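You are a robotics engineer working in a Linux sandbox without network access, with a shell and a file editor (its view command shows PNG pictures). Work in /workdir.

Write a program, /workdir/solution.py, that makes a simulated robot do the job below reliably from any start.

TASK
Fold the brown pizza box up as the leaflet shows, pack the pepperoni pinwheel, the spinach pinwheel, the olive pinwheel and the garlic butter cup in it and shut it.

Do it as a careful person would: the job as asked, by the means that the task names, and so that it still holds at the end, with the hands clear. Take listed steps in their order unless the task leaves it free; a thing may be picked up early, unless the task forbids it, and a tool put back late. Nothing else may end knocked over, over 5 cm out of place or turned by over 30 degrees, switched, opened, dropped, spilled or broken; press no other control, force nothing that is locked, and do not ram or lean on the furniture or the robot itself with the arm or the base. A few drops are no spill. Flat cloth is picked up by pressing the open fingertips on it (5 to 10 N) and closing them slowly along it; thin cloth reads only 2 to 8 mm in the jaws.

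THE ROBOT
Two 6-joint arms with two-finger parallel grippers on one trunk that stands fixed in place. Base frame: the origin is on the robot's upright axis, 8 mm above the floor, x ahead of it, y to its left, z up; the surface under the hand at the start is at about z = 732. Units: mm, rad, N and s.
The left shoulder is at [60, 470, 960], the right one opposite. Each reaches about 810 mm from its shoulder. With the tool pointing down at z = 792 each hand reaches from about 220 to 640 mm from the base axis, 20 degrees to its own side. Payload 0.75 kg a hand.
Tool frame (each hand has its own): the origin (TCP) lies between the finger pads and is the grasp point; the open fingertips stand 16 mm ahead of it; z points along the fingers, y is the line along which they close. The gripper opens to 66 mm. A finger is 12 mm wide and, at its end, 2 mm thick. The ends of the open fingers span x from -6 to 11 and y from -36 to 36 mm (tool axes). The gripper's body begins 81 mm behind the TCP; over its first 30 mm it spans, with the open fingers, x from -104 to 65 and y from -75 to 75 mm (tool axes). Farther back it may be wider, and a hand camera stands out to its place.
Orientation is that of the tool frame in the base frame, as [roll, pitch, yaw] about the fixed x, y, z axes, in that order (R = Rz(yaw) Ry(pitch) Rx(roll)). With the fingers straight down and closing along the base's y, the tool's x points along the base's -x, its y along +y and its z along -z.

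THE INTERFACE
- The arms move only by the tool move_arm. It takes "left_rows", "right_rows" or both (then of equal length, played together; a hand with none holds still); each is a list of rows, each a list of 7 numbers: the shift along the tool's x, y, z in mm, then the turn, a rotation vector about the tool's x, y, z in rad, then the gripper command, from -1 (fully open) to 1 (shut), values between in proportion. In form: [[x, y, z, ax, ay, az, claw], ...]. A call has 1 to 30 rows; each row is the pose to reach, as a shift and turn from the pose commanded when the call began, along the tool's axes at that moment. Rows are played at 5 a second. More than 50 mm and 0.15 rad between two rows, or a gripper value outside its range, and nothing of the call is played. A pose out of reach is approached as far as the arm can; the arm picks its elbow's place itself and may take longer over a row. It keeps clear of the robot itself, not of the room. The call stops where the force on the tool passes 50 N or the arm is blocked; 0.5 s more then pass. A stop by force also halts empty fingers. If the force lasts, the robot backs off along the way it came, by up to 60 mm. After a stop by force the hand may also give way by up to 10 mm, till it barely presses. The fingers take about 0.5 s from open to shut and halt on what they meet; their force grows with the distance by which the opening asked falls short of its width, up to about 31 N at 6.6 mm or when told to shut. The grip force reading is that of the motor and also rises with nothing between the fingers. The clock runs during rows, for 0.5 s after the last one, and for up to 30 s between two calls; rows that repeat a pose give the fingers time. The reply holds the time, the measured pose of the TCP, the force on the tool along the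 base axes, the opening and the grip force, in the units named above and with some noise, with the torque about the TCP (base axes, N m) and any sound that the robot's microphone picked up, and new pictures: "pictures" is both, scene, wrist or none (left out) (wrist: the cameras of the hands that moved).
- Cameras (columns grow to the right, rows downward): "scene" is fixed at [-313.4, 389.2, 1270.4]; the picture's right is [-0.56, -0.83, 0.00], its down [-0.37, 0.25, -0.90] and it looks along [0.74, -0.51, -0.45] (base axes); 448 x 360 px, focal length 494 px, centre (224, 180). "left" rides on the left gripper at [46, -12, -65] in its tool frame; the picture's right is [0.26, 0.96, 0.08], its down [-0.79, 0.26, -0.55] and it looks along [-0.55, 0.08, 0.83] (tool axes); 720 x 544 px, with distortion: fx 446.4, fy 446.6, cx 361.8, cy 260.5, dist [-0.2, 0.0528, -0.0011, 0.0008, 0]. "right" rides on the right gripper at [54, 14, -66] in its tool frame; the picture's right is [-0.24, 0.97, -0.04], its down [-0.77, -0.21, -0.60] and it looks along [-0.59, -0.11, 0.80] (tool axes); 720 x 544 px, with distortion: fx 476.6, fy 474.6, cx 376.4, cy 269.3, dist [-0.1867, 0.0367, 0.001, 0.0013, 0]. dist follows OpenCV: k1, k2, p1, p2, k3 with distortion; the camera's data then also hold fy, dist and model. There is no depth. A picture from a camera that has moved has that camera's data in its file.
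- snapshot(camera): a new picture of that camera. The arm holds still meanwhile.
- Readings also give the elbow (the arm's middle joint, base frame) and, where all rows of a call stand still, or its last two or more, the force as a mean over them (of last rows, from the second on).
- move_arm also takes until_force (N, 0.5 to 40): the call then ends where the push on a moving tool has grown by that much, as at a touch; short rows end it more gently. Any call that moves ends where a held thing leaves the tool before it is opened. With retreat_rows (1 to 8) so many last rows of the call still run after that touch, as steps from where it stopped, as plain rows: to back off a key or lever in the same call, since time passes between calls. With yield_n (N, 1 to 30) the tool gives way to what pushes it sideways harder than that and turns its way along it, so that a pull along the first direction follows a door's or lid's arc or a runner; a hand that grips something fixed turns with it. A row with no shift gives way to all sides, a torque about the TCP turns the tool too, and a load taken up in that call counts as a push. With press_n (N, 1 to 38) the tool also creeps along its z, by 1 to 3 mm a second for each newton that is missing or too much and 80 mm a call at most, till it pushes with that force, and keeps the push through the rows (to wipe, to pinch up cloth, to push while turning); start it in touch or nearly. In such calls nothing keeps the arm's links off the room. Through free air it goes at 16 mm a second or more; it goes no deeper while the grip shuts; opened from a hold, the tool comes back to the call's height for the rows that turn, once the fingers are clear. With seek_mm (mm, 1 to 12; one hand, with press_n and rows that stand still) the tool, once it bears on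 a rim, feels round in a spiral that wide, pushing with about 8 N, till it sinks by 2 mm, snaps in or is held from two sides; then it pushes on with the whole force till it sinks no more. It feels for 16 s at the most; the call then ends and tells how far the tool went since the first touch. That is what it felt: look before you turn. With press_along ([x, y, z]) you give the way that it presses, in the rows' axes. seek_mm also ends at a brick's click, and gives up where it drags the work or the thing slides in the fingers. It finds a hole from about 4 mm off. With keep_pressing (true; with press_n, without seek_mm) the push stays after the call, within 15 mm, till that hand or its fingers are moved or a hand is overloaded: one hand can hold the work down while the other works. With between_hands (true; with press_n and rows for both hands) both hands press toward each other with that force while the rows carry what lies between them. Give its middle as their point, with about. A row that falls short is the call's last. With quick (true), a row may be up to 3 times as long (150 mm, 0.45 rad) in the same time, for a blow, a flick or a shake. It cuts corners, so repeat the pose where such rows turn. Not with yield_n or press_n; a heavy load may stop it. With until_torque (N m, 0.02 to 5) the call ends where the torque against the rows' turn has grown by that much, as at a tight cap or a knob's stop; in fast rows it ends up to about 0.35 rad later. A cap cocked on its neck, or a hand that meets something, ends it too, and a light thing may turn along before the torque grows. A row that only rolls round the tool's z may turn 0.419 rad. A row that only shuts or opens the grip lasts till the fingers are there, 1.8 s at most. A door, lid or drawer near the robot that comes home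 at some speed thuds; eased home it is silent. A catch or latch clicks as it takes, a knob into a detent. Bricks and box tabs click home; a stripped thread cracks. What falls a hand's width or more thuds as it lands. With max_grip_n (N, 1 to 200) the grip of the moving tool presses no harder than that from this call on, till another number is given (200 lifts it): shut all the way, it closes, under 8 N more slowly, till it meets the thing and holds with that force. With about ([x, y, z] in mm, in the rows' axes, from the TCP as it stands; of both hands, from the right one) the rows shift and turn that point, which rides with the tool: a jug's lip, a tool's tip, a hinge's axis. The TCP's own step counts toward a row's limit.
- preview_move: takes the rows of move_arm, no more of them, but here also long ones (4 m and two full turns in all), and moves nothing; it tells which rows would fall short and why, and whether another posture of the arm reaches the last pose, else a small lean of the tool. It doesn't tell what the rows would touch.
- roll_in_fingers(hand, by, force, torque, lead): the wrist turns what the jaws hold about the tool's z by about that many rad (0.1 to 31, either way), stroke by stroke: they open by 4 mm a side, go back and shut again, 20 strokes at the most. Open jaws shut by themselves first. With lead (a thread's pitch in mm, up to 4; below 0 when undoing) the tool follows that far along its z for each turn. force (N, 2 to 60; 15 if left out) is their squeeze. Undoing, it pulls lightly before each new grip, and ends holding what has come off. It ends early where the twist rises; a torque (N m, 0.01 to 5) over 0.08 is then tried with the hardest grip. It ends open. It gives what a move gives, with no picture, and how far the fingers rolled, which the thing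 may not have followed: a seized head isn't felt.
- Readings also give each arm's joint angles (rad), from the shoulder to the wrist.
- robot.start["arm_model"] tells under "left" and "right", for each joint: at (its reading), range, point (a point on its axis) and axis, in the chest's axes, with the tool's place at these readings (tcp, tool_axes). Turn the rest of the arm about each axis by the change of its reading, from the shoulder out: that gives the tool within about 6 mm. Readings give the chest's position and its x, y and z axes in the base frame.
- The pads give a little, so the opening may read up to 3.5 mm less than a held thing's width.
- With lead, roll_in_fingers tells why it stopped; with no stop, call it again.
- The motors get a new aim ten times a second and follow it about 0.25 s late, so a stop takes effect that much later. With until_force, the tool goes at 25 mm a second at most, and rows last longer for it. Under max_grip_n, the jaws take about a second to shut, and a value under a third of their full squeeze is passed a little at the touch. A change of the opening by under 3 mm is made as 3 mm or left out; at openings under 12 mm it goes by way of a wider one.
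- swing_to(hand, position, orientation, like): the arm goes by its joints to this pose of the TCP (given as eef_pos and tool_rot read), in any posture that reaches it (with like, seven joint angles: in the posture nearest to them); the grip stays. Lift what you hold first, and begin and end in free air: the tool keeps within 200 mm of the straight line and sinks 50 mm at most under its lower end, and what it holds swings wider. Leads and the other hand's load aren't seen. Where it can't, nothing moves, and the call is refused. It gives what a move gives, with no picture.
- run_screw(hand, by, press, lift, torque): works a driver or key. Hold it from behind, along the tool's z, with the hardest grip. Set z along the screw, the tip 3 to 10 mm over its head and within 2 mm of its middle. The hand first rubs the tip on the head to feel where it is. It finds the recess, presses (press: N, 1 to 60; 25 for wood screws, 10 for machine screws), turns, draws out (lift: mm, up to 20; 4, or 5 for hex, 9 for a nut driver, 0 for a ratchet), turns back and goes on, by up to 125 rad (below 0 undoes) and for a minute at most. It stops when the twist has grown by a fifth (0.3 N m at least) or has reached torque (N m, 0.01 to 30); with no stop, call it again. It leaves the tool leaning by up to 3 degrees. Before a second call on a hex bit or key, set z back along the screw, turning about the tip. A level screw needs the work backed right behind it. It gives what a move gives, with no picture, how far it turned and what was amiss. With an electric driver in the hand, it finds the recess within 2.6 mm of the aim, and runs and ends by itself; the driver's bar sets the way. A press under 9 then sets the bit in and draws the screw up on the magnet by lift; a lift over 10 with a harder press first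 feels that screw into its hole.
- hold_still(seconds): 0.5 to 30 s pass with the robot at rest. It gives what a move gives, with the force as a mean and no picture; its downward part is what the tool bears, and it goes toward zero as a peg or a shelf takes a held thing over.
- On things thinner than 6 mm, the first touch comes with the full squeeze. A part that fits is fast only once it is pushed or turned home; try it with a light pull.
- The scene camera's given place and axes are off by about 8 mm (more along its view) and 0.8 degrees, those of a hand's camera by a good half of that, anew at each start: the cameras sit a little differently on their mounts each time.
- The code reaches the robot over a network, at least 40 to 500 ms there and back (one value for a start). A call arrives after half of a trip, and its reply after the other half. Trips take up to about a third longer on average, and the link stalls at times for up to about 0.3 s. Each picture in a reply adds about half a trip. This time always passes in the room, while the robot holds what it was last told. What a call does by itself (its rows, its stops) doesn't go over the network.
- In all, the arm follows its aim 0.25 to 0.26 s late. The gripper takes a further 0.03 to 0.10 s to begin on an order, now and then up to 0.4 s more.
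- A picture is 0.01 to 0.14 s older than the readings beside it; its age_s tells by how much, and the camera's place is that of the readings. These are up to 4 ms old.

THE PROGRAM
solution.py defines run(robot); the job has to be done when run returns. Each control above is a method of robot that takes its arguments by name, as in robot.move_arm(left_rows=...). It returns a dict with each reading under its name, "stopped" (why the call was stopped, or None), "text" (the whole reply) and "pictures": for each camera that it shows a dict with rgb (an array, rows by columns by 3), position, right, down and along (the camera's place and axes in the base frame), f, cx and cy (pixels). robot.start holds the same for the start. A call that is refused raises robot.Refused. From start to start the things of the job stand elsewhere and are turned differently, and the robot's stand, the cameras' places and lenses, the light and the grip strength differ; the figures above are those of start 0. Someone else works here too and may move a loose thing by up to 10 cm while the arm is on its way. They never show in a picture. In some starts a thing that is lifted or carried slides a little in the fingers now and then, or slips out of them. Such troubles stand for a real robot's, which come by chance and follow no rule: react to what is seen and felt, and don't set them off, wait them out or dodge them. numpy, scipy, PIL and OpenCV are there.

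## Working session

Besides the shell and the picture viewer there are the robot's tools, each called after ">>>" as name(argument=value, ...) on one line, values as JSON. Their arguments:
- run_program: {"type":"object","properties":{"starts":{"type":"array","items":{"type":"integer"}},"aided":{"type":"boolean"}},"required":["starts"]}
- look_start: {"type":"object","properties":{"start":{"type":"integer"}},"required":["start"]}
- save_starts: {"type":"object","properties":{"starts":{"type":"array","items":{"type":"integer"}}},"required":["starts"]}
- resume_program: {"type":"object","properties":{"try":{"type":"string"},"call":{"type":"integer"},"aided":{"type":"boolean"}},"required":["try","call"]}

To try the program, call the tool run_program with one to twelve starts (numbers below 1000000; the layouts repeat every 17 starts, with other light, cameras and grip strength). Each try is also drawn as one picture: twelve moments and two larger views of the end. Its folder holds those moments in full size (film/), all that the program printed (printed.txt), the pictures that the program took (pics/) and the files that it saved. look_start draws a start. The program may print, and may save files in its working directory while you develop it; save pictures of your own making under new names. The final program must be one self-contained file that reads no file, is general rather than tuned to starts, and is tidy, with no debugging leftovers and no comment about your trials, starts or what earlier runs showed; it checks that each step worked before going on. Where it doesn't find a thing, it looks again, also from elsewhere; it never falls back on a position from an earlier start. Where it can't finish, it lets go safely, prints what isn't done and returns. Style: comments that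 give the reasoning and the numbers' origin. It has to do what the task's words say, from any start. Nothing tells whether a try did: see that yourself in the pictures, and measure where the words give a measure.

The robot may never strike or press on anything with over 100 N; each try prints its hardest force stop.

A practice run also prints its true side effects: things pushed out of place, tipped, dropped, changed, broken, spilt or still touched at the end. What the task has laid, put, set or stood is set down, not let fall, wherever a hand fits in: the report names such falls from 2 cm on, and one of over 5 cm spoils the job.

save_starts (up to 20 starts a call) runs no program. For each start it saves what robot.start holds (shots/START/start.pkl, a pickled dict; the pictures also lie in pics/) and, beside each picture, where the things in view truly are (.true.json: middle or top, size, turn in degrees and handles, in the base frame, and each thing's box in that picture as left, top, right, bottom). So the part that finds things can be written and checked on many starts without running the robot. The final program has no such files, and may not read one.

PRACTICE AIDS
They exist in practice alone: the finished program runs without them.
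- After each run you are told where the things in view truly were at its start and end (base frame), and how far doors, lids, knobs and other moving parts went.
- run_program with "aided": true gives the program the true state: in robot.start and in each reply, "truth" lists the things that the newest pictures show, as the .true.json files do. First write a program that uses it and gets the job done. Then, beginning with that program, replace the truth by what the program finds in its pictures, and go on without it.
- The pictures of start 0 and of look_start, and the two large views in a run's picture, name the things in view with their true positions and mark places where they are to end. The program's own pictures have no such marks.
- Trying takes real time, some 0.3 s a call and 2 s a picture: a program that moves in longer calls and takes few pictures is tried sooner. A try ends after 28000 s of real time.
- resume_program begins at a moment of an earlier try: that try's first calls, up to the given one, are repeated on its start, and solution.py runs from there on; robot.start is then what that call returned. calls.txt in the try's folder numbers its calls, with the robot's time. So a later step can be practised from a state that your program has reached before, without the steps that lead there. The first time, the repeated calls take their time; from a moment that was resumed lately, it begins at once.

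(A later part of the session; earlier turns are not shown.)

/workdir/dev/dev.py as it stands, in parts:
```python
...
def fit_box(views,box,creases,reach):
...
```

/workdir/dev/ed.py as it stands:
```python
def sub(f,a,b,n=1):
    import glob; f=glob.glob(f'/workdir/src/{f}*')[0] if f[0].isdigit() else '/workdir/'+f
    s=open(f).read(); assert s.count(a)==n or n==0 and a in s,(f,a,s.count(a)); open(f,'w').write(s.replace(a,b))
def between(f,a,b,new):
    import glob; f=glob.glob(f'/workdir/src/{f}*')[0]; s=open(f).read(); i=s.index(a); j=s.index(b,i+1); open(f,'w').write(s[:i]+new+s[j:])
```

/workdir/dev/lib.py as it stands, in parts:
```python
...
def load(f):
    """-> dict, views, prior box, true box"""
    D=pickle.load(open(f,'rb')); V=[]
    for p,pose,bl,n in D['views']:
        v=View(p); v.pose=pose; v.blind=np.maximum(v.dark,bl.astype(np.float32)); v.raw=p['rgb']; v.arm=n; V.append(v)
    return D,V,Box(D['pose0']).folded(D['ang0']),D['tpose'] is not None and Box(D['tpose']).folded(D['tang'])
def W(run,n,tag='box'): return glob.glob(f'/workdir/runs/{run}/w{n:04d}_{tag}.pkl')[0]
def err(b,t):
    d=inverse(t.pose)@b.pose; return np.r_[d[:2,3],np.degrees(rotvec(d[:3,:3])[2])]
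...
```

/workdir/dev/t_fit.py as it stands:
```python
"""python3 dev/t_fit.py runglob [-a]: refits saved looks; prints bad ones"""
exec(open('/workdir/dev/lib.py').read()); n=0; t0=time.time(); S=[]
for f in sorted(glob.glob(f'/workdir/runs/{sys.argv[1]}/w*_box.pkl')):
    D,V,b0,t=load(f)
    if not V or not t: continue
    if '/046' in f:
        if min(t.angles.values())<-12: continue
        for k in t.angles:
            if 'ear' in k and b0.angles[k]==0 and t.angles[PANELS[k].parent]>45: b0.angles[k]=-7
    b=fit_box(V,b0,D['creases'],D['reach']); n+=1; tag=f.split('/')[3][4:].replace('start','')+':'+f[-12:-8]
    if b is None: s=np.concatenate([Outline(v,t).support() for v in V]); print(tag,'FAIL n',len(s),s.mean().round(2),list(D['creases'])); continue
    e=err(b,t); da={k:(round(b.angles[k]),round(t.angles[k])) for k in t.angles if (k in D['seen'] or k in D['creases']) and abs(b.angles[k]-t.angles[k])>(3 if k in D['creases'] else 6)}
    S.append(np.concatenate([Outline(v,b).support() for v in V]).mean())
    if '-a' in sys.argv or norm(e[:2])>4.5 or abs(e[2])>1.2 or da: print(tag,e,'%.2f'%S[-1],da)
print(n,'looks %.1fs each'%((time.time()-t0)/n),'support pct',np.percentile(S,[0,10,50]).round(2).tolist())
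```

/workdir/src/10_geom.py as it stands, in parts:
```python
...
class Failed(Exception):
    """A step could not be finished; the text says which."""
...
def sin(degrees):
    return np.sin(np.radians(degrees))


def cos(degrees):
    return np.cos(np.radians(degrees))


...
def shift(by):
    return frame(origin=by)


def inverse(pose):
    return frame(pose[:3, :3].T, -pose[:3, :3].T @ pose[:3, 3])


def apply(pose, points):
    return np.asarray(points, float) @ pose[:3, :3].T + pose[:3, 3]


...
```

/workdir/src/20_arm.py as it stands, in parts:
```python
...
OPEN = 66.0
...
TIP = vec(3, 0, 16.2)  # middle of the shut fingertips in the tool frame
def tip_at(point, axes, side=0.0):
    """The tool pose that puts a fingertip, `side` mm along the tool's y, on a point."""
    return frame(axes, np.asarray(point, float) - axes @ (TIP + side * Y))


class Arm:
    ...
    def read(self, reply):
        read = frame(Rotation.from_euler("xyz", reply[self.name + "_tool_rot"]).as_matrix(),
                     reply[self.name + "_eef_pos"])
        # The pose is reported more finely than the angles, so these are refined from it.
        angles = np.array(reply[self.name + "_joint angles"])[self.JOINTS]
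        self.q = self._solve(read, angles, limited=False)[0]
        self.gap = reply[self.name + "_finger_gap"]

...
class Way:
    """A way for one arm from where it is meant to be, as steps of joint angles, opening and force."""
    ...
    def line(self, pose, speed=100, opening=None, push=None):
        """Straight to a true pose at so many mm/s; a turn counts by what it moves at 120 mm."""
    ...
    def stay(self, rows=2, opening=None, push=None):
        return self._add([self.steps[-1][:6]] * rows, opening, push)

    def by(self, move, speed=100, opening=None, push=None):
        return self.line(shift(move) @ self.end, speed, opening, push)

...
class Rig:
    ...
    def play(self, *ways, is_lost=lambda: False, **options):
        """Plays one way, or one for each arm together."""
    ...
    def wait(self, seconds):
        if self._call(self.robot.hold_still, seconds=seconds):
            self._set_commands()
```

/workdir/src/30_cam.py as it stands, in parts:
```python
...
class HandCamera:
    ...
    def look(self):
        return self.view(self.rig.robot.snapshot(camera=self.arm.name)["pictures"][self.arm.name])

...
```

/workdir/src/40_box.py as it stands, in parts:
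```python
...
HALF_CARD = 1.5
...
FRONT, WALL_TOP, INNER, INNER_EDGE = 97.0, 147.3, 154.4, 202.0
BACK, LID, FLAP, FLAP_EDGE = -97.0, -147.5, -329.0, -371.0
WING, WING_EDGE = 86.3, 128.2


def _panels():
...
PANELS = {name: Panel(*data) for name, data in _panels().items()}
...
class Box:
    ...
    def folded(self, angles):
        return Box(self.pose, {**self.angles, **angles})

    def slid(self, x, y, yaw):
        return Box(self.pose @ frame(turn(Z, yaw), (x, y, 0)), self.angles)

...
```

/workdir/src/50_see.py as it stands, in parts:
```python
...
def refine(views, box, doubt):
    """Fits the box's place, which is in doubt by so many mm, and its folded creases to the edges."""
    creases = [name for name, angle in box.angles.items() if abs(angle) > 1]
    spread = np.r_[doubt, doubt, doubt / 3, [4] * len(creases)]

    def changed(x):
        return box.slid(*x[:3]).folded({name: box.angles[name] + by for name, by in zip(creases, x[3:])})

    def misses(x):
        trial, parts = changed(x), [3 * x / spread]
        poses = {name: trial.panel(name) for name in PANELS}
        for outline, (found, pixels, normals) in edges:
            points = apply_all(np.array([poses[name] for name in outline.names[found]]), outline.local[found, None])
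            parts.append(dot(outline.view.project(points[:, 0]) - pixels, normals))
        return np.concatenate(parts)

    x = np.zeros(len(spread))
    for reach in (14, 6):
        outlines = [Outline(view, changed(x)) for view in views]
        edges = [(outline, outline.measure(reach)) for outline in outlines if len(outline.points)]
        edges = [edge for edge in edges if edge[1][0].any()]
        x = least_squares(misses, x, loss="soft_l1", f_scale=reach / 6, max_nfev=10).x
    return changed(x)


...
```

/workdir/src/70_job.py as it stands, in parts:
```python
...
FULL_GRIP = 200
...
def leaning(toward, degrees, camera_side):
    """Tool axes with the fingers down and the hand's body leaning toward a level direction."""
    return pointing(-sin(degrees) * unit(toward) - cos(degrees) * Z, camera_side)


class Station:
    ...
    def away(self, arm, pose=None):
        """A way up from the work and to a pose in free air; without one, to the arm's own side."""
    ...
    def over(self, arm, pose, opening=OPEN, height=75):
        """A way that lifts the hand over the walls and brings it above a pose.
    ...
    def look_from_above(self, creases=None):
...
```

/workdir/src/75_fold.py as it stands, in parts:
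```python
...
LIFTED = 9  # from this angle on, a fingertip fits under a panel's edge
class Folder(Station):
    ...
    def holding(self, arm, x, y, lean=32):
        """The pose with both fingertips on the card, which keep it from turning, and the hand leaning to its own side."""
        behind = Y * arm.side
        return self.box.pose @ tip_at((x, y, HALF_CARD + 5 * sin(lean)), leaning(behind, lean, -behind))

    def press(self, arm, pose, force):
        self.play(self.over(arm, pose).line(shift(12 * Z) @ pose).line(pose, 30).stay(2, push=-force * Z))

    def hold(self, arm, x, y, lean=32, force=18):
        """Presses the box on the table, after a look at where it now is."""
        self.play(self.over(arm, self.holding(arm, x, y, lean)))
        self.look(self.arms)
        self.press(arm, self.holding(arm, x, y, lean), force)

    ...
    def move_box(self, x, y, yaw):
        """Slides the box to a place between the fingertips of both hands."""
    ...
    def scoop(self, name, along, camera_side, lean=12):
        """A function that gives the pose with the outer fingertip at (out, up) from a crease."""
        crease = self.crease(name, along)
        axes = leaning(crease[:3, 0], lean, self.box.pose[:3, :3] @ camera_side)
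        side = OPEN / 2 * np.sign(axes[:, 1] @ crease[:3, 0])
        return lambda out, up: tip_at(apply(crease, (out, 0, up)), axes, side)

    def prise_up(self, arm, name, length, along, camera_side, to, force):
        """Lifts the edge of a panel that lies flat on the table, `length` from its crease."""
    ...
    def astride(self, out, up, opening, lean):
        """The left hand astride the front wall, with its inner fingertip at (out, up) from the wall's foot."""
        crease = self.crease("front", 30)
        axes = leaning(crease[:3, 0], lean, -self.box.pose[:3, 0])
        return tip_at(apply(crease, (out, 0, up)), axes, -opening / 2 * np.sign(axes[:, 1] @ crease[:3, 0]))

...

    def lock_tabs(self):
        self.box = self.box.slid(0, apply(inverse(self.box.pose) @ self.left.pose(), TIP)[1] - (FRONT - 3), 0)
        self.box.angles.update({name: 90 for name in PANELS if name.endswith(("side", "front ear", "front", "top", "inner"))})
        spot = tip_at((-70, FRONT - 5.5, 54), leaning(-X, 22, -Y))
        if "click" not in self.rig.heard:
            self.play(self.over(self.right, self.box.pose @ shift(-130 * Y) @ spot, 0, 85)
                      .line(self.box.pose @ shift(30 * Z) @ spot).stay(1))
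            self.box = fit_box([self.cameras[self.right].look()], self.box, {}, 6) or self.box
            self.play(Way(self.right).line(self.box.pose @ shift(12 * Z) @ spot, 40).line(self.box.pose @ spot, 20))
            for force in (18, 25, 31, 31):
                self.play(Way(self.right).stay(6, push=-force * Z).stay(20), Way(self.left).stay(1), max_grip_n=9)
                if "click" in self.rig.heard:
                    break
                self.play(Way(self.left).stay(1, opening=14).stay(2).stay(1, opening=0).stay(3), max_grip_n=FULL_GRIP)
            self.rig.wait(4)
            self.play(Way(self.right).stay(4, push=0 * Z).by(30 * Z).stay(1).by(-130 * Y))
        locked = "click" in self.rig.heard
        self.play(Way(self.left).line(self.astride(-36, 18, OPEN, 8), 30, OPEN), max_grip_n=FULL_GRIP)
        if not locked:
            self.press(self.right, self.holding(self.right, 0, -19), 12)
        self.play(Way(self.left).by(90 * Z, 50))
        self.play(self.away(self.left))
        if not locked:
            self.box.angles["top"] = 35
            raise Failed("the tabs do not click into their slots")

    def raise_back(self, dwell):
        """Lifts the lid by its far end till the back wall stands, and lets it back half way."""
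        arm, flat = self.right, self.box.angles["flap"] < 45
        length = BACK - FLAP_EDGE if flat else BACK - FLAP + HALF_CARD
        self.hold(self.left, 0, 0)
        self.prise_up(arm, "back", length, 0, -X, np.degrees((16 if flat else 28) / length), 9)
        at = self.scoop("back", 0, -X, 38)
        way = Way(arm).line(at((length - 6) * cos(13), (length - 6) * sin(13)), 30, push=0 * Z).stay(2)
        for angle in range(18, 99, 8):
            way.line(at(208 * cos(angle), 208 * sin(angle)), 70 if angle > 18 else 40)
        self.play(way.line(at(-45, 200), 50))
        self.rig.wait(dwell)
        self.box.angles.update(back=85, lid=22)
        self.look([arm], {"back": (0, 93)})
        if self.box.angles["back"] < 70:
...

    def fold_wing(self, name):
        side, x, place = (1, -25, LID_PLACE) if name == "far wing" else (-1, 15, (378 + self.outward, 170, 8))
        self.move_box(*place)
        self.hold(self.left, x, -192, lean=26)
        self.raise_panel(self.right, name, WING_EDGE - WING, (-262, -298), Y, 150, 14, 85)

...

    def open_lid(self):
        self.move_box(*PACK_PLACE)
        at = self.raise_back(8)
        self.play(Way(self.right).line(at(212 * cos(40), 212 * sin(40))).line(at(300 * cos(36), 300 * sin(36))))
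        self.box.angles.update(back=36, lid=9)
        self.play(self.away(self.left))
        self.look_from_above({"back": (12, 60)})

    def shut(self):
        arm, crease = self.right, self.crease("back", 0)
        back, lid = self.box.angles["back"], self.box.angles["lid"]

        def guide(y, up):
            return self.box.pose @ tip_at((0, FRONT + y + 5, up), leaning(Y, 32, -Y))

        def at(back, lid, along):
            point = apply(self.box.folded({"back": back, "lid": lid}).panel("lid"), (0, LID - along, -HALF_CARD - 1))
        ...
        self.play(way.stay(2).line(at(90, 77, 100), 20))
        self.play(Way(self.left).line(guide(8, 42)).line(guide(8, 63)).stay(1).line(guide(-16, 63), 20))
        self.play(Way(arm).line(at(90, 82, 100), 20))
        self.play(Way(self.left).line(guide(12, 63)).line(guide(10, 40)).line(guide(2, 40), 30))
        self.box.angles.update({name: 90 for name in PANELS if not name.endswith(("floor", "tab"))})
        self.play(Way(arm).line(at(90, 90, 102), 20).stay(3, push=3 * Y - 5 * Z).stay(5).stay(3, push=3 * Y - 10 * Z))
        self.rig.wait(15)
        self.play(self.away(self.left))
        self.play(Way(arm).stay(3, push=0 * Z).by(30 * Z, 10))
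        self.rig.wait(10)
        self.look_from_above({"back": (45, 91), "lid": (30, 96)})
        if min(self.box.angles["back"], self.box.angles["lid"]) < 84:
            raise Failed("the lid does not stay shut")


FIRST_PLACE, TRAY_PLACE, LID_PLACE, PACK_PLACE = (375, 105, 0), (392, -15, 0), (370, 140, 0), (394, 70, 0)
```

```bash
cd /workdir && ls runs | tail -12; tail -22 runs/043*/printed.txt | cut -c1-260 | sed 's/  */ /g'
```

```text
045_start107
045_start113
045_start115
045_start116
045_start117
046_start102
046_start109
046_start116
047_start102
047_start107
047_start116
048_start102
STEP shut call 367
[8 983s] L | 401 40 743 yaw 2 front=90 top=86 inner=94 back=90 lid=66 flap=94 fS=89 fFE=90 fBE?84 fW=87 nS=89 nBE?84 nW=88
[9 985s] landed tip [ 1. -0.5 76.5] aim [-0. -0.1 75.4] F [-6. -8. 2.] oF 6 gap 0 | 402 40 743 yaw 2 front=90 top=86 inner=94 back=90 lid=73 flap=94 fS=89 fFE=90 fBE?84 fW=87 nS=89 nBE?84 nW=88
[11 985s] L | 402 40 743 yaw 2 front=90 top=86 inner=94 back=90 lid=73 flap=94 fS=89 fFE=90 fBE?84 fW=87 nS=89 nBE?84 nW=88
[12 989s] tucked tip [ 1.2 87.8 64.6] aim [-0. 86. 63.] F [-4. 4. 2.] oF 10 gap 66 | 402 40 743 yaw 2 front=90 top=86 inner=94 back=90 lid=73 flap=100 fS=89 fFE=90 fBE?84 fW=87 nS=89 nBE?84 nW=88
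[14 989s] L | 402 40 743 yaw 2 front=90 top=86 inner=94 back=90 lid=73 flap=101 fS=89 fFE=90 fBE?84 fW=87 nS=89 nBE?84 nW=88
[15 992s] in tip [ 0.7 3.7 69.7] aim [-0. 1.7 66.9] F [-2. -4. 2.] oF 6 gap 0 | 402 40 743 yaw 2 front=90 top=86 inner=94 back=90 lid=78 flap=102 fS=89 fFE=90 fBE?84 fW=88 nS=89 nBE?84 nW=88
[18 994s] L | 402 40 743 yaw 2 front=89 top=86 inner=94 back=90 lid=78 flap=96 fS=89 fFE=90 fBE?84 fW=88 nS=89 nBE?84 nW=88
[20 999s] pressed 5 tip [-2.2 8.5 49.1] aim [-0. 5. 53.] F [-2. -3. 2.] oF 6 gap 0 | 401 40 743 yaw 2 front=89 top=86 inner=94 back=90 lid=90 flap=93 fS=89 fFE=90 fBE?84 fW=88 nS=89 nBE?84 nW=88
[22 999s] L | 401 40 743 yaw 2 front=89 top=86 inner=94 back=90 lid=90 flap=93 fS=89 fFE=90 fBE?84 fW=88 nS=89 nBE?84 nW=88
[23 1004s] pressed 12 tip [-2.5 6.8 45. ] aim [ 0.2 4.2 53. ] F [1. 0. 9.] oF 4 gap 0 | 401 40 743 yaw 2 front=90 top=86 inner=94 back=90 lid=92 flap=93 fS=89 fFE=90 fBE?84 fW=88 nS=89 nBE?84 nW=88
[25 1004s] L | 401 40 743 yaw 2 front=90 top=86 inner=94 back=90 lid=92 flap=93 fS=89 fFE=90 fBE?84 fW=88 nS=89 nBE?84 nW=88
[26 1008s] pressed 20 tip [-1.8 7.3 44.8] aim [ 0.8 5. 53. ] F [-3. -5. 18.] oF 6 gap 0 | 401 40 743 yaw 2 front=90 top=86 inner=94 back=90 lid=92 flap=93 fS=89 fFE=90 fBE?84 fW=88 nS=89 nBE?84 nW=88
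[28 1008s] L | 401 40 743 yaw 2 front=90 top=86 inner=94 back=90 lid=92 flap=93 fS=89 fFE=90 fBE?84 fW=88 nS=89 nBE?84 nW=88
[33 1027s] L | 401 40 744 yaw 2 tilt -1 front=90 top=86 inner=94 back=90 lid=92 flap=94 fS=90 fFE?90 fBE?84 fW?88 nS=90 nBE?84 nW=88
[34 1030s] END | 401 40 744 yaw 2 tilt -1 front=90 top=86 inner=94 back=90 lid=92 flap=94 fS=90 fFE?90 fBE?84 fW?88 nS=90 nBE?84 nW=88
 
```

```bash
cd /workdir && cat dev/ed.py && cat > /tmp/e.py <<'EOF'
exec(open('/workdir/dev/ed.py').read())
between('75','    def lock_tabs(self):','    def fold_wing(self','''    def lock_tabs(self):
        self.box = self.box.slid(0, apply(inverse(self.box.pose) @ self.left.pose(), TIP)[1] - (FRONT - 3), 0)
        self.box.angles.update({name: 90 for name in PANELS if name.endswith(("side", "front ear", "front", "top", "inner"))})
        spot = tip_at((-70, FRONT - 5.5, 54), leaning(-X, 22, -Y))
        self.play(self.over(self.right, self.box.pose @ shift(-130 * Y) @ spot, 0, 85)
                  .line(self.box.pose @ shift(30 * Z) @ spot).stay(1))
        self.box = fit_box([self.cameras[self.right].look()], self.box, {}, 6) or self.box
        self.play(Way(self.right).line(self.box.pose @ shift(12 * Z) @ spot, 40).line(self.box.pose @ spot, 20))
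        for force in (18, 25, 31, 31):
            self.play(Way(self.right).stay(6, push=-force * Z).stay(20), Way(self.left).stay(1), max_grip_n=9)
            self.play(Way(self.left).stay(1, opening=14).stay(8), max_grip_n=FULL_GRIP)
            if "click" in self.rig.heard:
                break
            self.play(Way(self.left).stay(1, opening=0).stay(3))
        self.play(Way(self.left).line(self.astride(-22, 18, 36, 0), 30, 36), Way(self.right).stay(4, push=-18 * Z))
        self.rig.wait(4)
        self.play(Way(self.right).stay(4, push=0 * Z).by(30 * Z).stay(1).by(-130 * Y))
        locked = "click" in self.rig.heard
        self.play(Way(self.left).line(self.astride(-36, 18, OPEN, 8), 30, OPEN))
        if not locked:
            self.press(self.right, self.holding(self.right, 0, -19), 12)
        self.play(Way(self.left).by(90 * Z, 50))
        self.play(self.away(self.left))
        if not locked:
            self.box.angles["top"] = 35
            raise Failed("the tabs do not click into their slots")

    def raise_back(self, dwell):
        """Lifts the lid by its far end till the back wall stands, and lets it back to where it rests."""
        arm, flat = self.right, self.box.angles["flap"] < 45
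        length = BACK - FLAP_EDGE if flat else BACK - FLAP + HALF_CARD
        self.hold(self.left, 0, 0)
        self.lay_lid()
        self.prise_up(arm, "back", length, 0, -X, np.degrees((16 if flat else 28) / length), 9)
        at = self.scoop("back", 0, -X, 38)
        way = Way(arm).line(at((length - 6) * cos(13), (length - 6) * sin(13)), 30, push=0 * Z).stay(2)
        for angle in range(18, 99, 8):
            way.line(at(208 * cos(angle), 208 * sin(angle)), 70 if angle > 18 else 40)
        self.play(way.line(at(-45, 200), 50))
        self.rig.wait(dwell)
        way = Way(arm)
        for angle, radius in ((85, 208), (70, 208), (55, 208), (40, 212), (36, 300)):
            way.line(at(radius * cos(angle), radius * sin(angle)))
        self.play(way)
        self.box.angles.update(back=36, lid=2)
        self.look_from_above({"back": (0, 60)})
        if self.box.angles["back"] < 15:
            raise Failed("the back wall does not come up")

    def lay_lid(self):
        """Presses a raised lid back on the table with the inner finger, till its crease has given in."""
        if self.box.angles["back"] > LIFTED:
            poses = []
            for angle in np.linspace(55, 0, 8):
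                lean = angle / 4 - 4
                at = self.scoop("back", 0, -X, lean)
                poses.append(at(radius * cos(angle) + OPEN * cos(lean), radius * sin(angle) - OPEN * sin(lean) + 2))
            way = self.away(self.right, poses[0])
            for pose in poses:
                way.line(pose, 70)
            self.play(way.stay(2, push=-4 * Z))
            self.rig.wait(15)
            self.play(Way(self.right).stay(2, push=0 * Z).by(80 * Z))
        self.box.angles.update(back=0, lid=0)

    def crease_back(self):
        if self.box.angles["back"] < 15:
            self.move_box(*LID_PLACE)
            self.raise_back(1)
        else:
            self.hold(self.left, 0, 0)
        self.lay_lid()

''')
sub('75','''        if self.box.angles["back"] > LIFTED:
            poses = []
''','''        if self.box.angles["back"] > LIFTED:
            poses, radius = [], 225 if self.box.angles["flap"] < 45 else 205
''')
between('75','    def open_lid(self):','    def shut(self):','''    def open_lid(self):
        if self.box.angles["back"] < LIFTED:
            self.move_box(*PACK_PLACE)
        self.raise_back(8)
        self.play(self.away(self.left))

''')
EOF
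python3 /tmp/e.py && sed -n '/def lay_lid/,/def shut/p' src/75_fold.py | tail -32 && python3 dev/t_fit.py '047_start107' | tail -12
```

```text
def sub(f,a,b,n=1):
    import glob; f=glob.glob(f'/workdir/src/{f}*')[0] if f[0].isdigit() else '/workdir/'+f
    s=open(f).read(); assert s.count(a)==n or n==0 and a in s,(f,a,s.count(a)); open(f,'w').write(s.replace(a,b))
def between(f,a,b,new):
    import glob; f=glob.glob(f'/workdir/src/{f}*')[0]; s=open(f).read(); i=s.index(a); j=s.index(b,i+1); open(f,'w').write(s[:i]+new+s[j:])
            self.play(way.stay(2, push=-4 * Z))
            self.rig.wait(15)
            self.play(Way(self.right).stay(2, push=0 * Z).by(80 * Z))
        self.box.angles.update(back=0, lid=0)

    def crease_back(self):
        if self.box.angles["back"] < 15:
            self.move_box(*LID_PLACE)
            self.raise_back(1)
        else:
            self.hold(self.left, 0, 0)
        self.lay_lid()

    def fold_wing(self, name):
        side, x, place = (1, -25, LID_PLACE) if name == "far wing" else (-1, 15, (378 + self.outward, 170, 8))
        self.move_box(*place)
        self.hold(self.left, x, -192, lean=26)
        self.raise_panel(self.right, name, WING_EDGE - WING, (-262, -298), Y, 150, 14, 85)

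    def fold_flap(self):
        self.move_box(400 + self.outward, 175, 0)
        self.play(self.away(self.right))
        self.hold(self.left, 10, -184, lean=28)
        self.raise_panel(self.right, "flap", FLAP - FLAP_EDGE, (0, -50), -X, 122, 8, 66)

    def open_lid(self):
        if self.box.angles["back"] < LIFTED:
            self.move_box(*PACK_PLACE)
        self.raise_back(8)
        self.play(self.away(self.left))

    def shut(self):
107:0494 [ 3.1 -2.3  0. ] 0.89 {'near back ear': (92, 83)}
107:0499 [ 2.8 -2.   0.3] 0.92 {'near back ear': (92, 83)}
107:0502 [ 5.9 -1.3  0. ] 0.92 {'far side': (96, 89), 'near side': (83, 89), 'near back ear': (92, 83)}
107:0505 [ 2.2 -2.8  0.1] 0.97 {'far side': (96, 89), 'near side': (83, 89), 'near back ear': (92, 83)}
107:0513 [ 2.1  1.4 -0.1] 0.91 {'far side': (96, 89), 'near side': (83, 89)}
107:0520 [ 0.5 -2.  -0.1] 0.96 {'near side': (83, 89), 'near back ear': (92, 85)}
107:0577 [-0.  -1.8 -0.1] 0.96 {'near side': (83, 89), 'near back ear': (92, 85)}
107:0596 [ 1.3 -2.3  0. ] 0.80 {'back': (88, 53), 'lid': (73, 57)}
107:0607 [ 0.3 -1.9 -0.2] 0.97 {'back': (57, 53), 'lid': (53, 57)}
107:0624 [ 0.7 -1.2  0. ] 0.88 {'lid': (74, 61)}
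107:0652 [ 0.9 -1.2  0.1] 0.88 {'lid': (74, 61)}
61 looks 0.6s each support pct [0.7, 0.87, 0.95]
```

```bash
cd /workdir && cat > /tmp/e.py <<'EOF'
exec(open('/workdir/dev/ed.py').read())
sub('50','''    creases = [name for name, angle in box.angles.items() if abs(angle) > 1]
''','''    creases = [name for name, angle in box.angles.items() if abs(angle) > 1 and angle != LOCKED]
''')
sub('40','''WING, WING_EDGE = 86.3, 128.2
''','''WING, WING_EDGE = 86.3, 128.2
LOCKED = 90  # a crease given exactly this angle is held there by its neighbours
''')
sub('75','''{name: 90 for name in PANELS if''','''{name: LOCKED for name in PANELS if''',2)
EOF
python3 /tmp/e.py; cat > /tmp/t.py <<'EOF'
exec(open('/workdir/dev/lib.py').read())
for n in (596,607,624,635,652):
    D,V,b0,t=load(W('047*107',n,'box')); t0=time.time()
    b0=b0.folded({k:90 for k in PANELS if not k.endswith(('floor','tab'))})
    b=fit_box(V,b0,{"back": (45, 91), "lid": (30, 96)},D['reach'])
    print(n,len(V),b and [(round(b.angles[k]),round(t.angles[k])) for k in ('back','lid')],b and err(b,t),round(time.time()-t0,1))
EOF
python3 /tmp/t.py; ./mk all && ./mock 2>&1 | tail -15 | cut -c1-200
```

```text
596 2 [(53, 53), (58, 57)] [ 1.  -1.7 -0. ] 2.2
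607 2 [(55, 53), (55, 57)] [-0.4 -1.6 -0. ] 2.3
624 2 [(87, 82), (74, 61)] [ 0.7 -1.3 -0. ] 2.2
635 2 [(84, 82), (58, 61)] [ 0.3 -1.2  0. ] 2.2
652 2 [(87, 82), (75, 61)] [ 0.9 -1.2  0.1] 2.2
   walk_under:1100 prise_up:1081 {'leaf': 4.0} l:lid
   walk_under:1103 prise_up:1081 {'leaf': 4.0} l:lid r:fW
nwing
   walk_under:1100 prise_up:1081 {'roll': 2.87} l:lid
   walk_under:1103 prise_up:1081 {'roll': 2.87} l:lid r:nW
   walk_under:1104 prise_up:1081 {'wrist': 0.23, 'roll': 2.85} l:lid r:nW
   walk_under:1111 prise_up:1081 {'wrist': 0.23} l:lid r:nW
   bend:1135 raise_panel:1157 {'hands': 23.01} l:lid r:nW
   bend:1139 raise_panel:1157 {'hands': 23.01} l:lid
   bend:1143 raise_panel:1157 {'hands': 23.01} l:lid
flap
open
pack
shut
seconds 1166.2
```

```bash
cd /workdir && cat > /tmp/e.py <<'EOF'
exec(open('/workdir/dev/ed.py').read())
sub('75','''.by(30 * Z, 10))
        self.rig.wait(10)
''','''.by(30 * Z, 10))
        self.play(self.away(arm))
        self.rig.wait(20)
''')
EOF
python3 /tmp/e.py; ./mk all && ./mock 2>&1 | cut -c1-150 | head -40; ./mk all 047_102 front 047_116 front 047_107 nwing -n
```

```text
clear
   bring:1513 clear_table:1526 {'leaf': -5.54}
   carry:1482 bring:1517 {'leaf': -48.77}
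   carry:1483 bring:1517 {'leaf': -48.77}
   carry:1492 bring:1517 {'leaf': -44.5}
   carry:1492 bring:1517 {'leaf': -27.6}
   carry:1492 bring:1517 {'wrist': 0.22}
   carry:1494 bring:1517 {'wrist': 0.22}
   bring:1513 clear_table:1526 {'leaf': -11.43}
   carry:1482 bring:1517 {'leaf': -59.39}
   carry:1483 bring:1517 {'leaf': -59.39}
   carry:1492 bring:1517 {'leaf': -55.94}
   carry:1492 bring:1517 {'leaf': -37.53}
centre
   view_from:936 survey_blank:946 {'wrist': 0.19}
   survey_blank:943 survey_blank:18 {'wrist': 0.17}
fside
   bend:1135 raise_panel:1157 {'hands': 26.67} l:fFE l:fS
   bend:1139 raise_panel:1157 {'hands': 26.67}
   bend:1143 raise_panel:1157 {'hands': 26.67}
nside
   walk_under:1100 prise_up:1081 {'roll': 2.88}
   walk_under:1103 prise_up:1081 {'roll': 2.88} l:nS
   walk_under:1104 prise_up:1081 {'roll': 2.86} l:nS
   bend:1135 raise_panel:1157 {'hands': 21.53} l:nFE l:nS
   bend:1139 raise_panel:1157 {'hands': 21.53}
   bend:1143 raise_panel:1157 {'hands': 21.53}
fears
   bend:1135 fold_ear:1181 {'roll': 2.88} l:nFE
bears
   bend:1135 fold_ear:1181 {'hands': 27.24, 'leaf': 0.27} r:fBE
   bend:1139 fold_ear:1181 {'hands': 27.24}
   bend:1143 fold_ear:1181 {'hands': 27.24}
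   bend:1135 fold_ear:1181 {'hands': 27.24, 'roll': 2.87} r:nBE
   bend:1139 fold_ear:1181 {'hands': 27.24}
   bend:1143 fold_ear:1181 {'hands': 27.24}
front
   raise_front:1204 <module>:51 {'box': 7.19} l:far tab l:front l:inner l:top
roll
   bend:1135 right_sides:1215 {'hands': 22.67} l:fS
resume runs/047_start102 312
resume runs/047_start116 329
resume runs/047_start107 432
```

>>> resume_program(try="047_start107", call=432, aided=true)

```text
start 107: the program ran to its end; ended at 1393 s after 91 calls; force stops 0; side effects: side order is still touched; picture: runs/049_start107/film.png
truly, at the start (base frame, mm): brown pizza box middle [326.0, -90.0, 751.0], turned -173.0 degrees; pepperoni pinwheel middle [278.0, 136.0, 760.0], turned 138.0 degrees; brown pizza box inside top [326.0, -92.0, 753.0], turned -173.0 degrees; spinach pinwheel middle [554.0, 134.0, 760.0], turned -94.0 degrees; olive pinwheel middle [535.0, -58.0, 760.0], turned 17.0 degrees; garlic butter cup middle [529.0, 31.0, 760.0], turned -4.0 degrees; brown pizza box back wall middle [340.0, -212.0, 751.0], turned to -0.0 degrees (shut 90.0, open 0.0); brown pizza box left back ear middle [456.0, -198.0, 751.0], turned to 0.0 degrees (shut 90.0, open 0.0); brown pizza box inner wall middle [306.0, 88.0, 751.0], turned to 0.0 degrees (shut 90.0, open 0.0); brown pizza box left side middle [442.0, -77.0, 751.0], turned to 0.0 degrees (shut 90.0, open 0.0); brown pizza box wall top middle [309.0, 60.0, 751.0], turned to -0.0 degrees (shut 90.0, open 0.0); brown pizza box left front ear middle [428.0, 45.0, 751.0], turned to -0.0 degrees (shut 90.0, open 0.0); brown pizza box lid middle [353.0, -328.0, 751.0], turned to 0.0 degrees (shut 90.0, open 0.0); brown pizza box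 front wall middle [312.0, 31.0, 751.0], turned to -0.0 degrees (shut 90.0, open 0.0); brown pizza box left lid wing middle [460.0, -319.0, 751.0], turned to 0.0 degrees (shut 90.0, open 0.0); brown pizza box right lid wing middle [247.0, -344.0, 751.0], turned to 0.0 degrees (shut 90.0, open 0.0)
truly, at the end (base frame, mm): brown pizza box middle [394.0, 76.0, 751.0], turned 180.0 degrees; brown pizza box inside top [394.0, 74.0, 753.0], turned 180.0 degrees; brown pizza box lid flap middle [393.0, -267.0, 756.0], turned to 21.9 degrees (shut 90.0, open 0.0); brown pizza box lid middle [393.0, -156.0, 764.0], turned to -37.9 degrees (shut 90.0, open 0.0); brown pizza box inner wall middle [394.0, 166.0, 778.0], turned to 91.7 degrees (shut 90.0, open 0.0); brown pizza box front wall middle [394.0, 173.0, 777.0], turned to 89.4 degrees (shut 90.0, open 0.0); brown pizza box wall top middle [394.0, 170.0, 803.0], turned to 87.5 degrees (shut 90.0, open 0.0); brown pizza box right side middle [302.0, 76.0, 777.0], turned to 89.1 degrees (shut 90.0, open 0.0); brown pizza box left side middle [486.0, 76.0, 777.0], turned to 89.1 degrees (shut 90.0, open 0.0); brown pizza box left lid wing middle [482.0, -162.0, 783.0], turned to 84.6 degrees (shut 90.0, open 0.0); brown pizza box right lid wing middle [305.0, -161.0, 783.0], turned to 85.7 degrees (shut 90.0, open 0.0); brown pizza box right back ear middle [330.0, -20.0, 777.0], turned to 83.4 degrees (shut 90.0, open 0.0); brown pizza box left back ear middle [457.0, -21.0, 777.0], turned to 83.4 degrees (shut 90.0, open 0.0); brown pizza box back wall middle [394.0, -43.0, 764.0], turned to 29.9 degrees (shut 90.0, open 0.0); pizza box leaflet middle [764.0, -147.0, 883.0], turned -88.0 degrees
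truly, parts that move: brown pizza box back wall turns from 90 (shut) to 0 (open) degrees: -0 at the start, -1.7 to 90.5 on the way, 29.9 at the end; brown pizza box left back ear turns from 90 (shut) to 0 (open) degrees: 0 at the start, -16.6 to 139.2 on the way, 83.4 at the end; brown pizza box inner wall turns from 90 (shut) to 0 (open) degrees: 0 at the start, 0 to 113.7 on the way, 91.7 at the end; brown pizza box left side turns from 90 (shut) to 0 (open) degrees: 0 at the start, 0 to 142.2 on the way, 89.1 at the end; brown pizza box wall top turns from 90 (shut) to 0 (open) degrees: -0 at the start, -0.1 to 87.7 on the way, 87.5 at the end; brown pizza box left front ear turns from 90 (shut) to 0 (open) degrees: -0 at the start, -16.6 to 138.7 on the way, 89.6 at the end; brown pizza box lid turns from 90 (shut) to 0 (open) degrees: 0 at the start, -72.9 to 14.7 on the way, -37.9 at the end; brown pizza box front wall turns from 90 (shut) to 0 (open) degrees: -0 at the start, -0 to 91.4 on the way, 89.4 at the end
```

```bash
cd /workdir; cat runs/049_start107/printed.txt | cut -c1-260 | sed 's/  */ /g; s/ front=.*inner.[0-9]*//; s/fFE?[0-9]* //; s/nFE?[0-9]* //; s/fS.89 //; s/nS.89 //' | awk '/STEP open/,0' | head -70; grep -n "flap" runs/049_start107/printed.txt | grep " L " | cut -c1-150 | head
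```

```text
STEP open call 475
[477 1252s] P move_box:1055 l[16. 78. 73.] d[ 0.5 -1.5 -0.9] F[ 0. -0. 2.] g65/0.0 r[ 15. -308. 74.] d[ 0.5 -0.7 0.3] F[-6. -5. 1.] g66/0.0 | 404 176 751 yaw -2 back=4 lid=-1 flap=71 fBE=82 fW=89 nBE=83 nW=86
[479] L move_box:1056 n122 0.86 e[ 8.6 -2.2 0.3] fS:99/89 fBE:76/82 nBE:92/83 nW:82/86
[480 1257s] P slide:1028 l[19. 87. 26.] d[3.7 7.6 0.7] F[-0. 7. 7.] g66/1.8 r[ 20. -320. 1.] d[ 4.6 -12.1 -2.5] F[ 2. -6. 17.] g66/0.1 | 407 194 751 yaw -2 back=4 lid=-5 flap=1 fBE=82 fW=89 nBE=83 nW=86
[481 1262s] P slide:1040 l[ 2. -44. 29.] d[-4.8 -8.1 3.9] F[-4. 6. 2.] g66/0.9 r[ 19. -399. 10.] d[2. 4.1 7.4] F[5. 3. 6.] g66/0.1 | 391 65 794 yaw 1 tilt 23 back=14 lid=-73 flap=37 fBE=83 fW=89 nBE=84 nW=86
[482 1265s] P slide:1042 l[ 16. 82. 105.] d[ 1.5 1.9 -1. ] F[ 0. 0. -4.] g66/0.6 r[ 14. -309. 84.] d[-0.7 -0.9 0.6] F[-1. -1. -4.] g66/0.1 | 403 82 822 yaw -1 tilt 38 back=28 lid=-43 flap=46 fBE=83 fW=85 nBE=8
[484 1265s] L FAIL move_box:1059<open_lid:1336 | 410 83 814 yaw -1 tilt 37 back=33 lid=-35 flap=46 fBE=84 fW=85 nBE=84 nW=86
[485 1269s] P view_from:936 l[-150. 159. 263.] d[ 0.3 -1.2 -2.6] F[ 4. -3. 1.] g65/0.0 | 394 81 751 yaw 0 back=26 lid=-33 flap=36 fBE=82 fW=85 nBE=83 nW=86
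[487 1273s] P view_from:936 r[-171. -283. 269.] d[-2.9 0.7 1.5] F[3. 4. 2.] g66/0.0 | 394 81 751 yaw 0 back=26 lid=-33 flap=36 fBE?82 fW=85 nFE=90 nBE=83 nW=86
[488] L look:973 n492 0.86 e[ 0.8 -1.9 0.3] back:0/26 lid:0/-33 flap:48/36 fW:73/85 nBE:92/83
[489 1279s] P look_from_above:986 l[-50. 257. 160.] d[-0.5 0.2 -1.2] F[ 0. -0. 1.] g65/0.0 r[ -55. -403. 162.] d[-0.7 0.1 0.5] F[1. 1. 3.] g66/0.0 | 394 81 751 yaw 0 back=26 lid=-33 flap=36 fBE?82 fW=85 nFE=90 
[490 1283s] P hold:1013 l[ 0. -0. 75.] d[ 0.3 -0.2 1.2] F[-4. 4. 2.] g65/0.2 | 394 81 751 yaw 0 back=26 lid?-33 flap=36 fBE=82 fW?85 nFE=90 nBE=83 nW=86
[492] L hold:1014 n276 0.88 e[ 0.3 0.4 -0. ] back:0/26
[493 1288s] P press:1009 l[-0. 1. 3.] d[-0.2 1.2 -1.3] F[-5. 3. 22.] g65/0.1 | 395 81 751 yaw 0 back=26 lid?-33 flap?36 fFE=90 fBE=82 fW?85 nFE=90 nBE=83 nW?86
[494 1293s] P prise_up:1079 r[ 0. -299. 74.] d[ 0.2 -0.4 0.2] F[2. 0. 3.] g66/0.1 | 395 81 751 yaw 0 back?26 lid=-33 flap=36 fFE=90 fBE?82 fW=85 nFE=90 nBE?83 nW?86
[495] L prise_up:1080 n48 0.93 e[ 4.3 4.1 -0.5] back:0/26 lid:0/-33 flap:30/36 fW:71/85
[496 1298s] P walk_under:1100 r[ 14. -308. 6.] d[ 1.3 -0.7 1.9] F[ 0. -0. 18.] g66/0.0 | 395 81 751 yaw 0 back=26 lid=-33 flap=7 fBE=83 fW=85 nBE=83 nW=86
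[497 1302s] P walk_under:1103 r[ 11. -286. 16.] d[-2. 14.3 8.9] F[ 2. 1. -4.] g66/0.1 l[-5. -2. 3.] d[-0. 0.7 -1.5] F[-3. 7. 24.] g65/0.1 | 395 80 751 yaw 0 back=30 lid=-38 flap=22 fBE=83 fW=85 nBE=
[498 1309s] P walk_under:1104 r[ 1. -284. 20.] d[-1.5 14.6 8.1] F[ 6. 4. -2.] g66/0.2 | 395 80 751 yaw 0 back=30 lid=-38 flap=22 fBE=83 fW=85 nBE=83 nW=86
[499 1312s] P walk_under:1106 r[ 4. -298. 35.] d[1.8 0.5 3.2] F[ 2. 3. -3.] g66/0.0 l[-5. -3. 3.] d[ 0.1 0.1 -1.4] F[-2. 2. 22.] g65/0.1 | 395 80 751 yaw -0 back=30 lid=-38 flap=22 fBE=83 fW=85 nBE=83
[500 1314s] P prise_up:1079 r[ -1. -297. 76.] d[-0.8 1.2 2.6] F[ 7. 3. -1.] g66/0.1 | 395 80 751 yaw -0 back=30 lid=-38 flap=22 fBE=83 fW=85 nBE=83 nW=86
[501] L prise_up:1080 n48 0.90 e[ 8.2 6.5 -1.3] back:0/30 lid:0/-38 flap:16/22 fW:70/85
[502 1319s] P walk_under:1100 r[ 12. -308. 6.] d[-0.2 -0.5 1.8] F[-2. -1. 18.] g66/0.1 | 395 80 751 yaw -0 back=30 lid=-38 flap=8 fBE=83 fW=85 nBE=83 nW=86
[503 1323s] P walk_under:1103 r[ 10. -284. 16.] d[-2.3 16.2 8.7] F[ 0. -1. -3.] g66/0.0 l[-8. -5. 3.] d[ 0.5 -0.2 -1.3] F[-1. 7. 23.] g65/0.1 | 396 79 751 yaw 0 back=30 lid=-38 flap=22 fBE=83 fW=85 nBE=
[504 1330s] P walk_under:1104 r[ -0. -281. 20.] d[-2.1 17.1 8.4] F[ 5. 4. -3.] g66/0.0 | 395 79 751 yaw 0 back=30 lid=-38 flap=22 fBE=83 fW=85 nBE=83 nW=86
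[505 1332s] P walk_under:1106 r[ 3. -297. 34.] d[0.8 1. 2. ] F[ 2. 1. -4.] g66/0.1 l[-9. -6. 3.] d[ 0.1 -1.1 -1.4] F[-1. -2. 24.] g65/0.1 | 395 78 751 yaw 0 back=30 lid=-38 flap=22 fBE=83 fW=85 nBE=83 
[506 1334s] P prise_up:1079 r[ 1. -298. 75.] d[1.1 0.1 1.2] F[ 6. 4. -2.] g66/0.0 | 395 78 751 yaw 0 back=30 lid=-38 flap=22 fBE=83 fW=85 nBE=83 nW=86
[507] L prise_up:1080 n48 0.90 e[ 9.1 6.6 -1.6] back:0/30 lid:0/-38 flap:16/22 fW:69/85
[508 1339s] P walk_under:1100 r[ 13. -307. 6.] d[0.2 0.2 1.9] F[ 0. 1. 16.] g66/0.1 | 395 79 751 yaw 0 back=30 lid=-38 flap=8 fBE=83 fW=85 nBE=83 nW=86
[509 1343s] P walk_under:1103 r[ 11. -282. 17.] d[-1.8 17.8 9.5] F[ 1. -0. -3.] g66/0.1 l[-10. -5. 3.] d[ 0.2 -1.9 -1.3] F[ 1. 5. 20.] g65/0.2 | 395 78 751 yaw 0 back=30 lid=-38 flap=22 fBE=83 fW=85 n
[510 1350s] P walk_under:1104 r[ -0. -279. 21.] d[-2.1 19.5 9.1] F[ 6. 4. -4.] g66/0.0 | 395 77 751 yaw -0 back=30 lid=-38 flap=22 fBE=83 fW=85 nBE=83 nW=86
[511 1352s] P walk_under:1106 r[ 4. -297. 36.] d[1.8 0.9 4.7] F[ 4. 3. -3.] g66/0.1 l[-10. -5. 3.] d[-0.1 -1.9 -1.3] F[-1. -3. 20.] g65/0.2 | 395 78 751 yaw -0 back=30 lid=-38 flap=22 fBE=83 fW=85 nBE
[512 1355s] P prise_up:1079 r[ 1. -297. 75.] d[1. 1.3 2. ] F[ 6. 4. -2.] g66/0.1 | 395 78 751 yaw 0 back=30 lid=-38 flap=22 fBE=83 fW=85 nBE=83 nW=86
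[513] L prise_up:1080 n48 0.90 e[ 9.2 6.2 -1.5] back:0/30 lid:0/-38 flap:16/22 fW:69/85
[514 1359s] P walk_under:1100 r[ 14. -307. 6.] d[1.2 0.2 1.9] F[-0. -0. 16.] g66/0.0 | 395 78 751 yaw 0 back=29 lid=-37 flap=8 fBE=83 fW=85 nBE=83 nW=86
[515 1364s] P walk_under:1103 r[ 10. -280. 18.] d[-2.4 19.7 10.2] F[ 0. -1. -4.] g66/0.0 l[-10. -6. 3.] d[-1.2 -3.6 -1.1] F[ 2. 4. 18.] g65/0.0 | 394 76 751 yaw 0 back=30 lid=-38 flap=22 fBE=83 fW=85 n
[516 1370s] P walk_under:1104 r[ -0. -277. 21.] d[-2.6 21. 9.7] F[ 6. 3. -2.] g66/0.1 | 394 76 751 yaw 0 back=30 lid=-38 flap=22 fBE=83 fW=85 nBE=83 nW=86
[517 1373s] P walk_under:1106 r[ 4. -298. 35.] d[1.8 0.4 3. ] F[ 4. 2. -4.] g66/0.1 l[-11. -6. 3.] d[-1.2 -3.7 -1.3] F[ 0. -4. 21.] g65/0.0 | 394 76 751 yaw 0 back=30 lid=-38 flap=22 fBE=83 fW=85 nBE=
[518 1375s] P prise_up:1079 r[ 1. -297. 75.] d[0.9 1.5 1.4] F[ 6. 3. -2.] g66/0.1 | 394 76 751 yaw 0 back=30 lid=-38 flap=22 fBE=83 fW=85 nBE=83 nW=86
[519] L prise_up:1080 n47 0.90 e[ 9.2 6.8 -1.6] back:0/30 lid:0/-38 flap:16/22 fW:69/85
[520 1380s] P walk_under:1100 r[ 12. -308. 6.] d[-0.3 -0.7 1.7] F[-0. 0. 15.] g66/0.1 | 394 76 751 yaw 0 back=29 lid=-37 flap=8 fBE=83 fW=85 nBE=83 nW=86
[521 1384s] P walk_under:1103 r[ 10. -280. 17.] d[-2.7 20. 9.3] F[ 1. 0. -5.] g66/0.1 l[-10. -5. 3.] d[-1.2 -3.6 -1.1] F[ 3. 3. 19.] g65/0.0 | 394 76 751 yaw -0 back=30 lid=-38 flap=22 fBE=83 fW=85 
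[522 1390s] P walk_under:1104 r[ -1. -277. 22.] d[-3.3 21.6 9.9] F[ 6. 4. -3.] g66/0.1 | 394 76 751 yaw 0 back=30 lid=-38 flap=22 fBE=83 fW=85 nBE=83 nW=86
[523 1393s] P walk_under:1106 r[ 3. -297. 33.] d[0.9 1.3 1.8] F[ 0. 1. -3.] g66/0.0 l[-10. -5. 3.] d[-1.2 -3.5 -1.3] F[ 1. -5. 21.] g65/0.1 | 394 76 751 yaw 0 back=30 lid=-38 flap=22 fBE=83 fW=85 nBE=
TROUBLE 523 the finger keeps slipping off the back [('attempt', 1577), ('open_lid', 1337), ('raise_back', 1282), ('prise_up', 1083)]
CRASH Traceback (most recent call last):
 File "solution.py", line 1577, in attempt
 return action()
 File "solution.py", line 1337, in open_lid
 self.raise_back(8)
 ~~~~~~~~~~~~~~~^^^
 File "solution.py", line 1282, in raise_back
 self.prise_up(arm, "back", length, 0, -X, np.degrees((16 if flat else 28) / length), 9)
 ~~~~~~~~~~~~~^^^^^^^^^^^^^^^^^^^^^^^^^^^^^^^^^^^^^^^^^^^^^^^^^^^^^^^^^^^^^^^^^^^^^^^^^^
 File "solution.py", line 1083, in prise_up
 raise Failed(f"the finger keeps slipping off the {name}")
<run_path>.Failed: the finger keeps slipping off the back

During handling of the above exception, another exception occurred:

Traceback (most recent call last):
 File "solution.py", line 1690, in run
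 if st in S: j.attempt(*S[st][1:])
 ~~~~~~~~~^^^^^^^^^^^^
 File "solution.py", line 1579, in attempt
 self.let_go()
 ~~~~~~~~~~~^^
 File "solution.py", line 1676, in let_go
 if NORETRY: raise RuntimeError
 ^^^^^^^^^^^^^^^^^^
19:[457] L raise_panel:1162 n34 0.99 e[ 1.7 -1.2  0.1] flap:22/24 nBE:92/83 nW:82/86
34:[473] L raise_panel:1162 n101 1.00 e[ 1.4 -1.4  0.1] flap:71/71 nBE:92/83 nW:82/86
42:[484 1265s] L FAIL move_box:1059<open_lid:1336 | 410 83 814 yaw -1 tilt 37 front=89 top=88 inner=92 back=33 lid=-35 flap=46 fS=89 fFE?90 fBE=84 fW=
45:[488] L look:973 n492 0.86 e[ 0.8 -1.9  0.3] back:0/26 lid:0/-33 flap:48/36 fW:73/85 nBE:92/83
51:[495] L prise_up:1080 n48 0.93 e[ 4.3  4.1 -0.5] back:0/26 lid:0/-33 flap:30/36 fW:71/85
57:[501] L prise_up:1080 n48 0.90 e[ 8.2  6.5 -1.3] back:0/30 lid:0/-38 flap:16/22 fW:70/85
63:[507] L prise_up:1080 n48 0.90 e[ 9.1  6.6 -1.6] back:0/30 lid:0/-38 flap:16/22 fW:69/85
69:[513] L prise_up:1080 n48 0.90 e[ 9.2  6.2 -1.5] back:0/30 lid:0/-38 flap:16/22 fW:69/85
75:[519] L prise_up:1080 n47 0.90 e[ 9.2  6.8 -1.6] back:0/30 lid:0/-38 flap:16/22 fW:69/85
```

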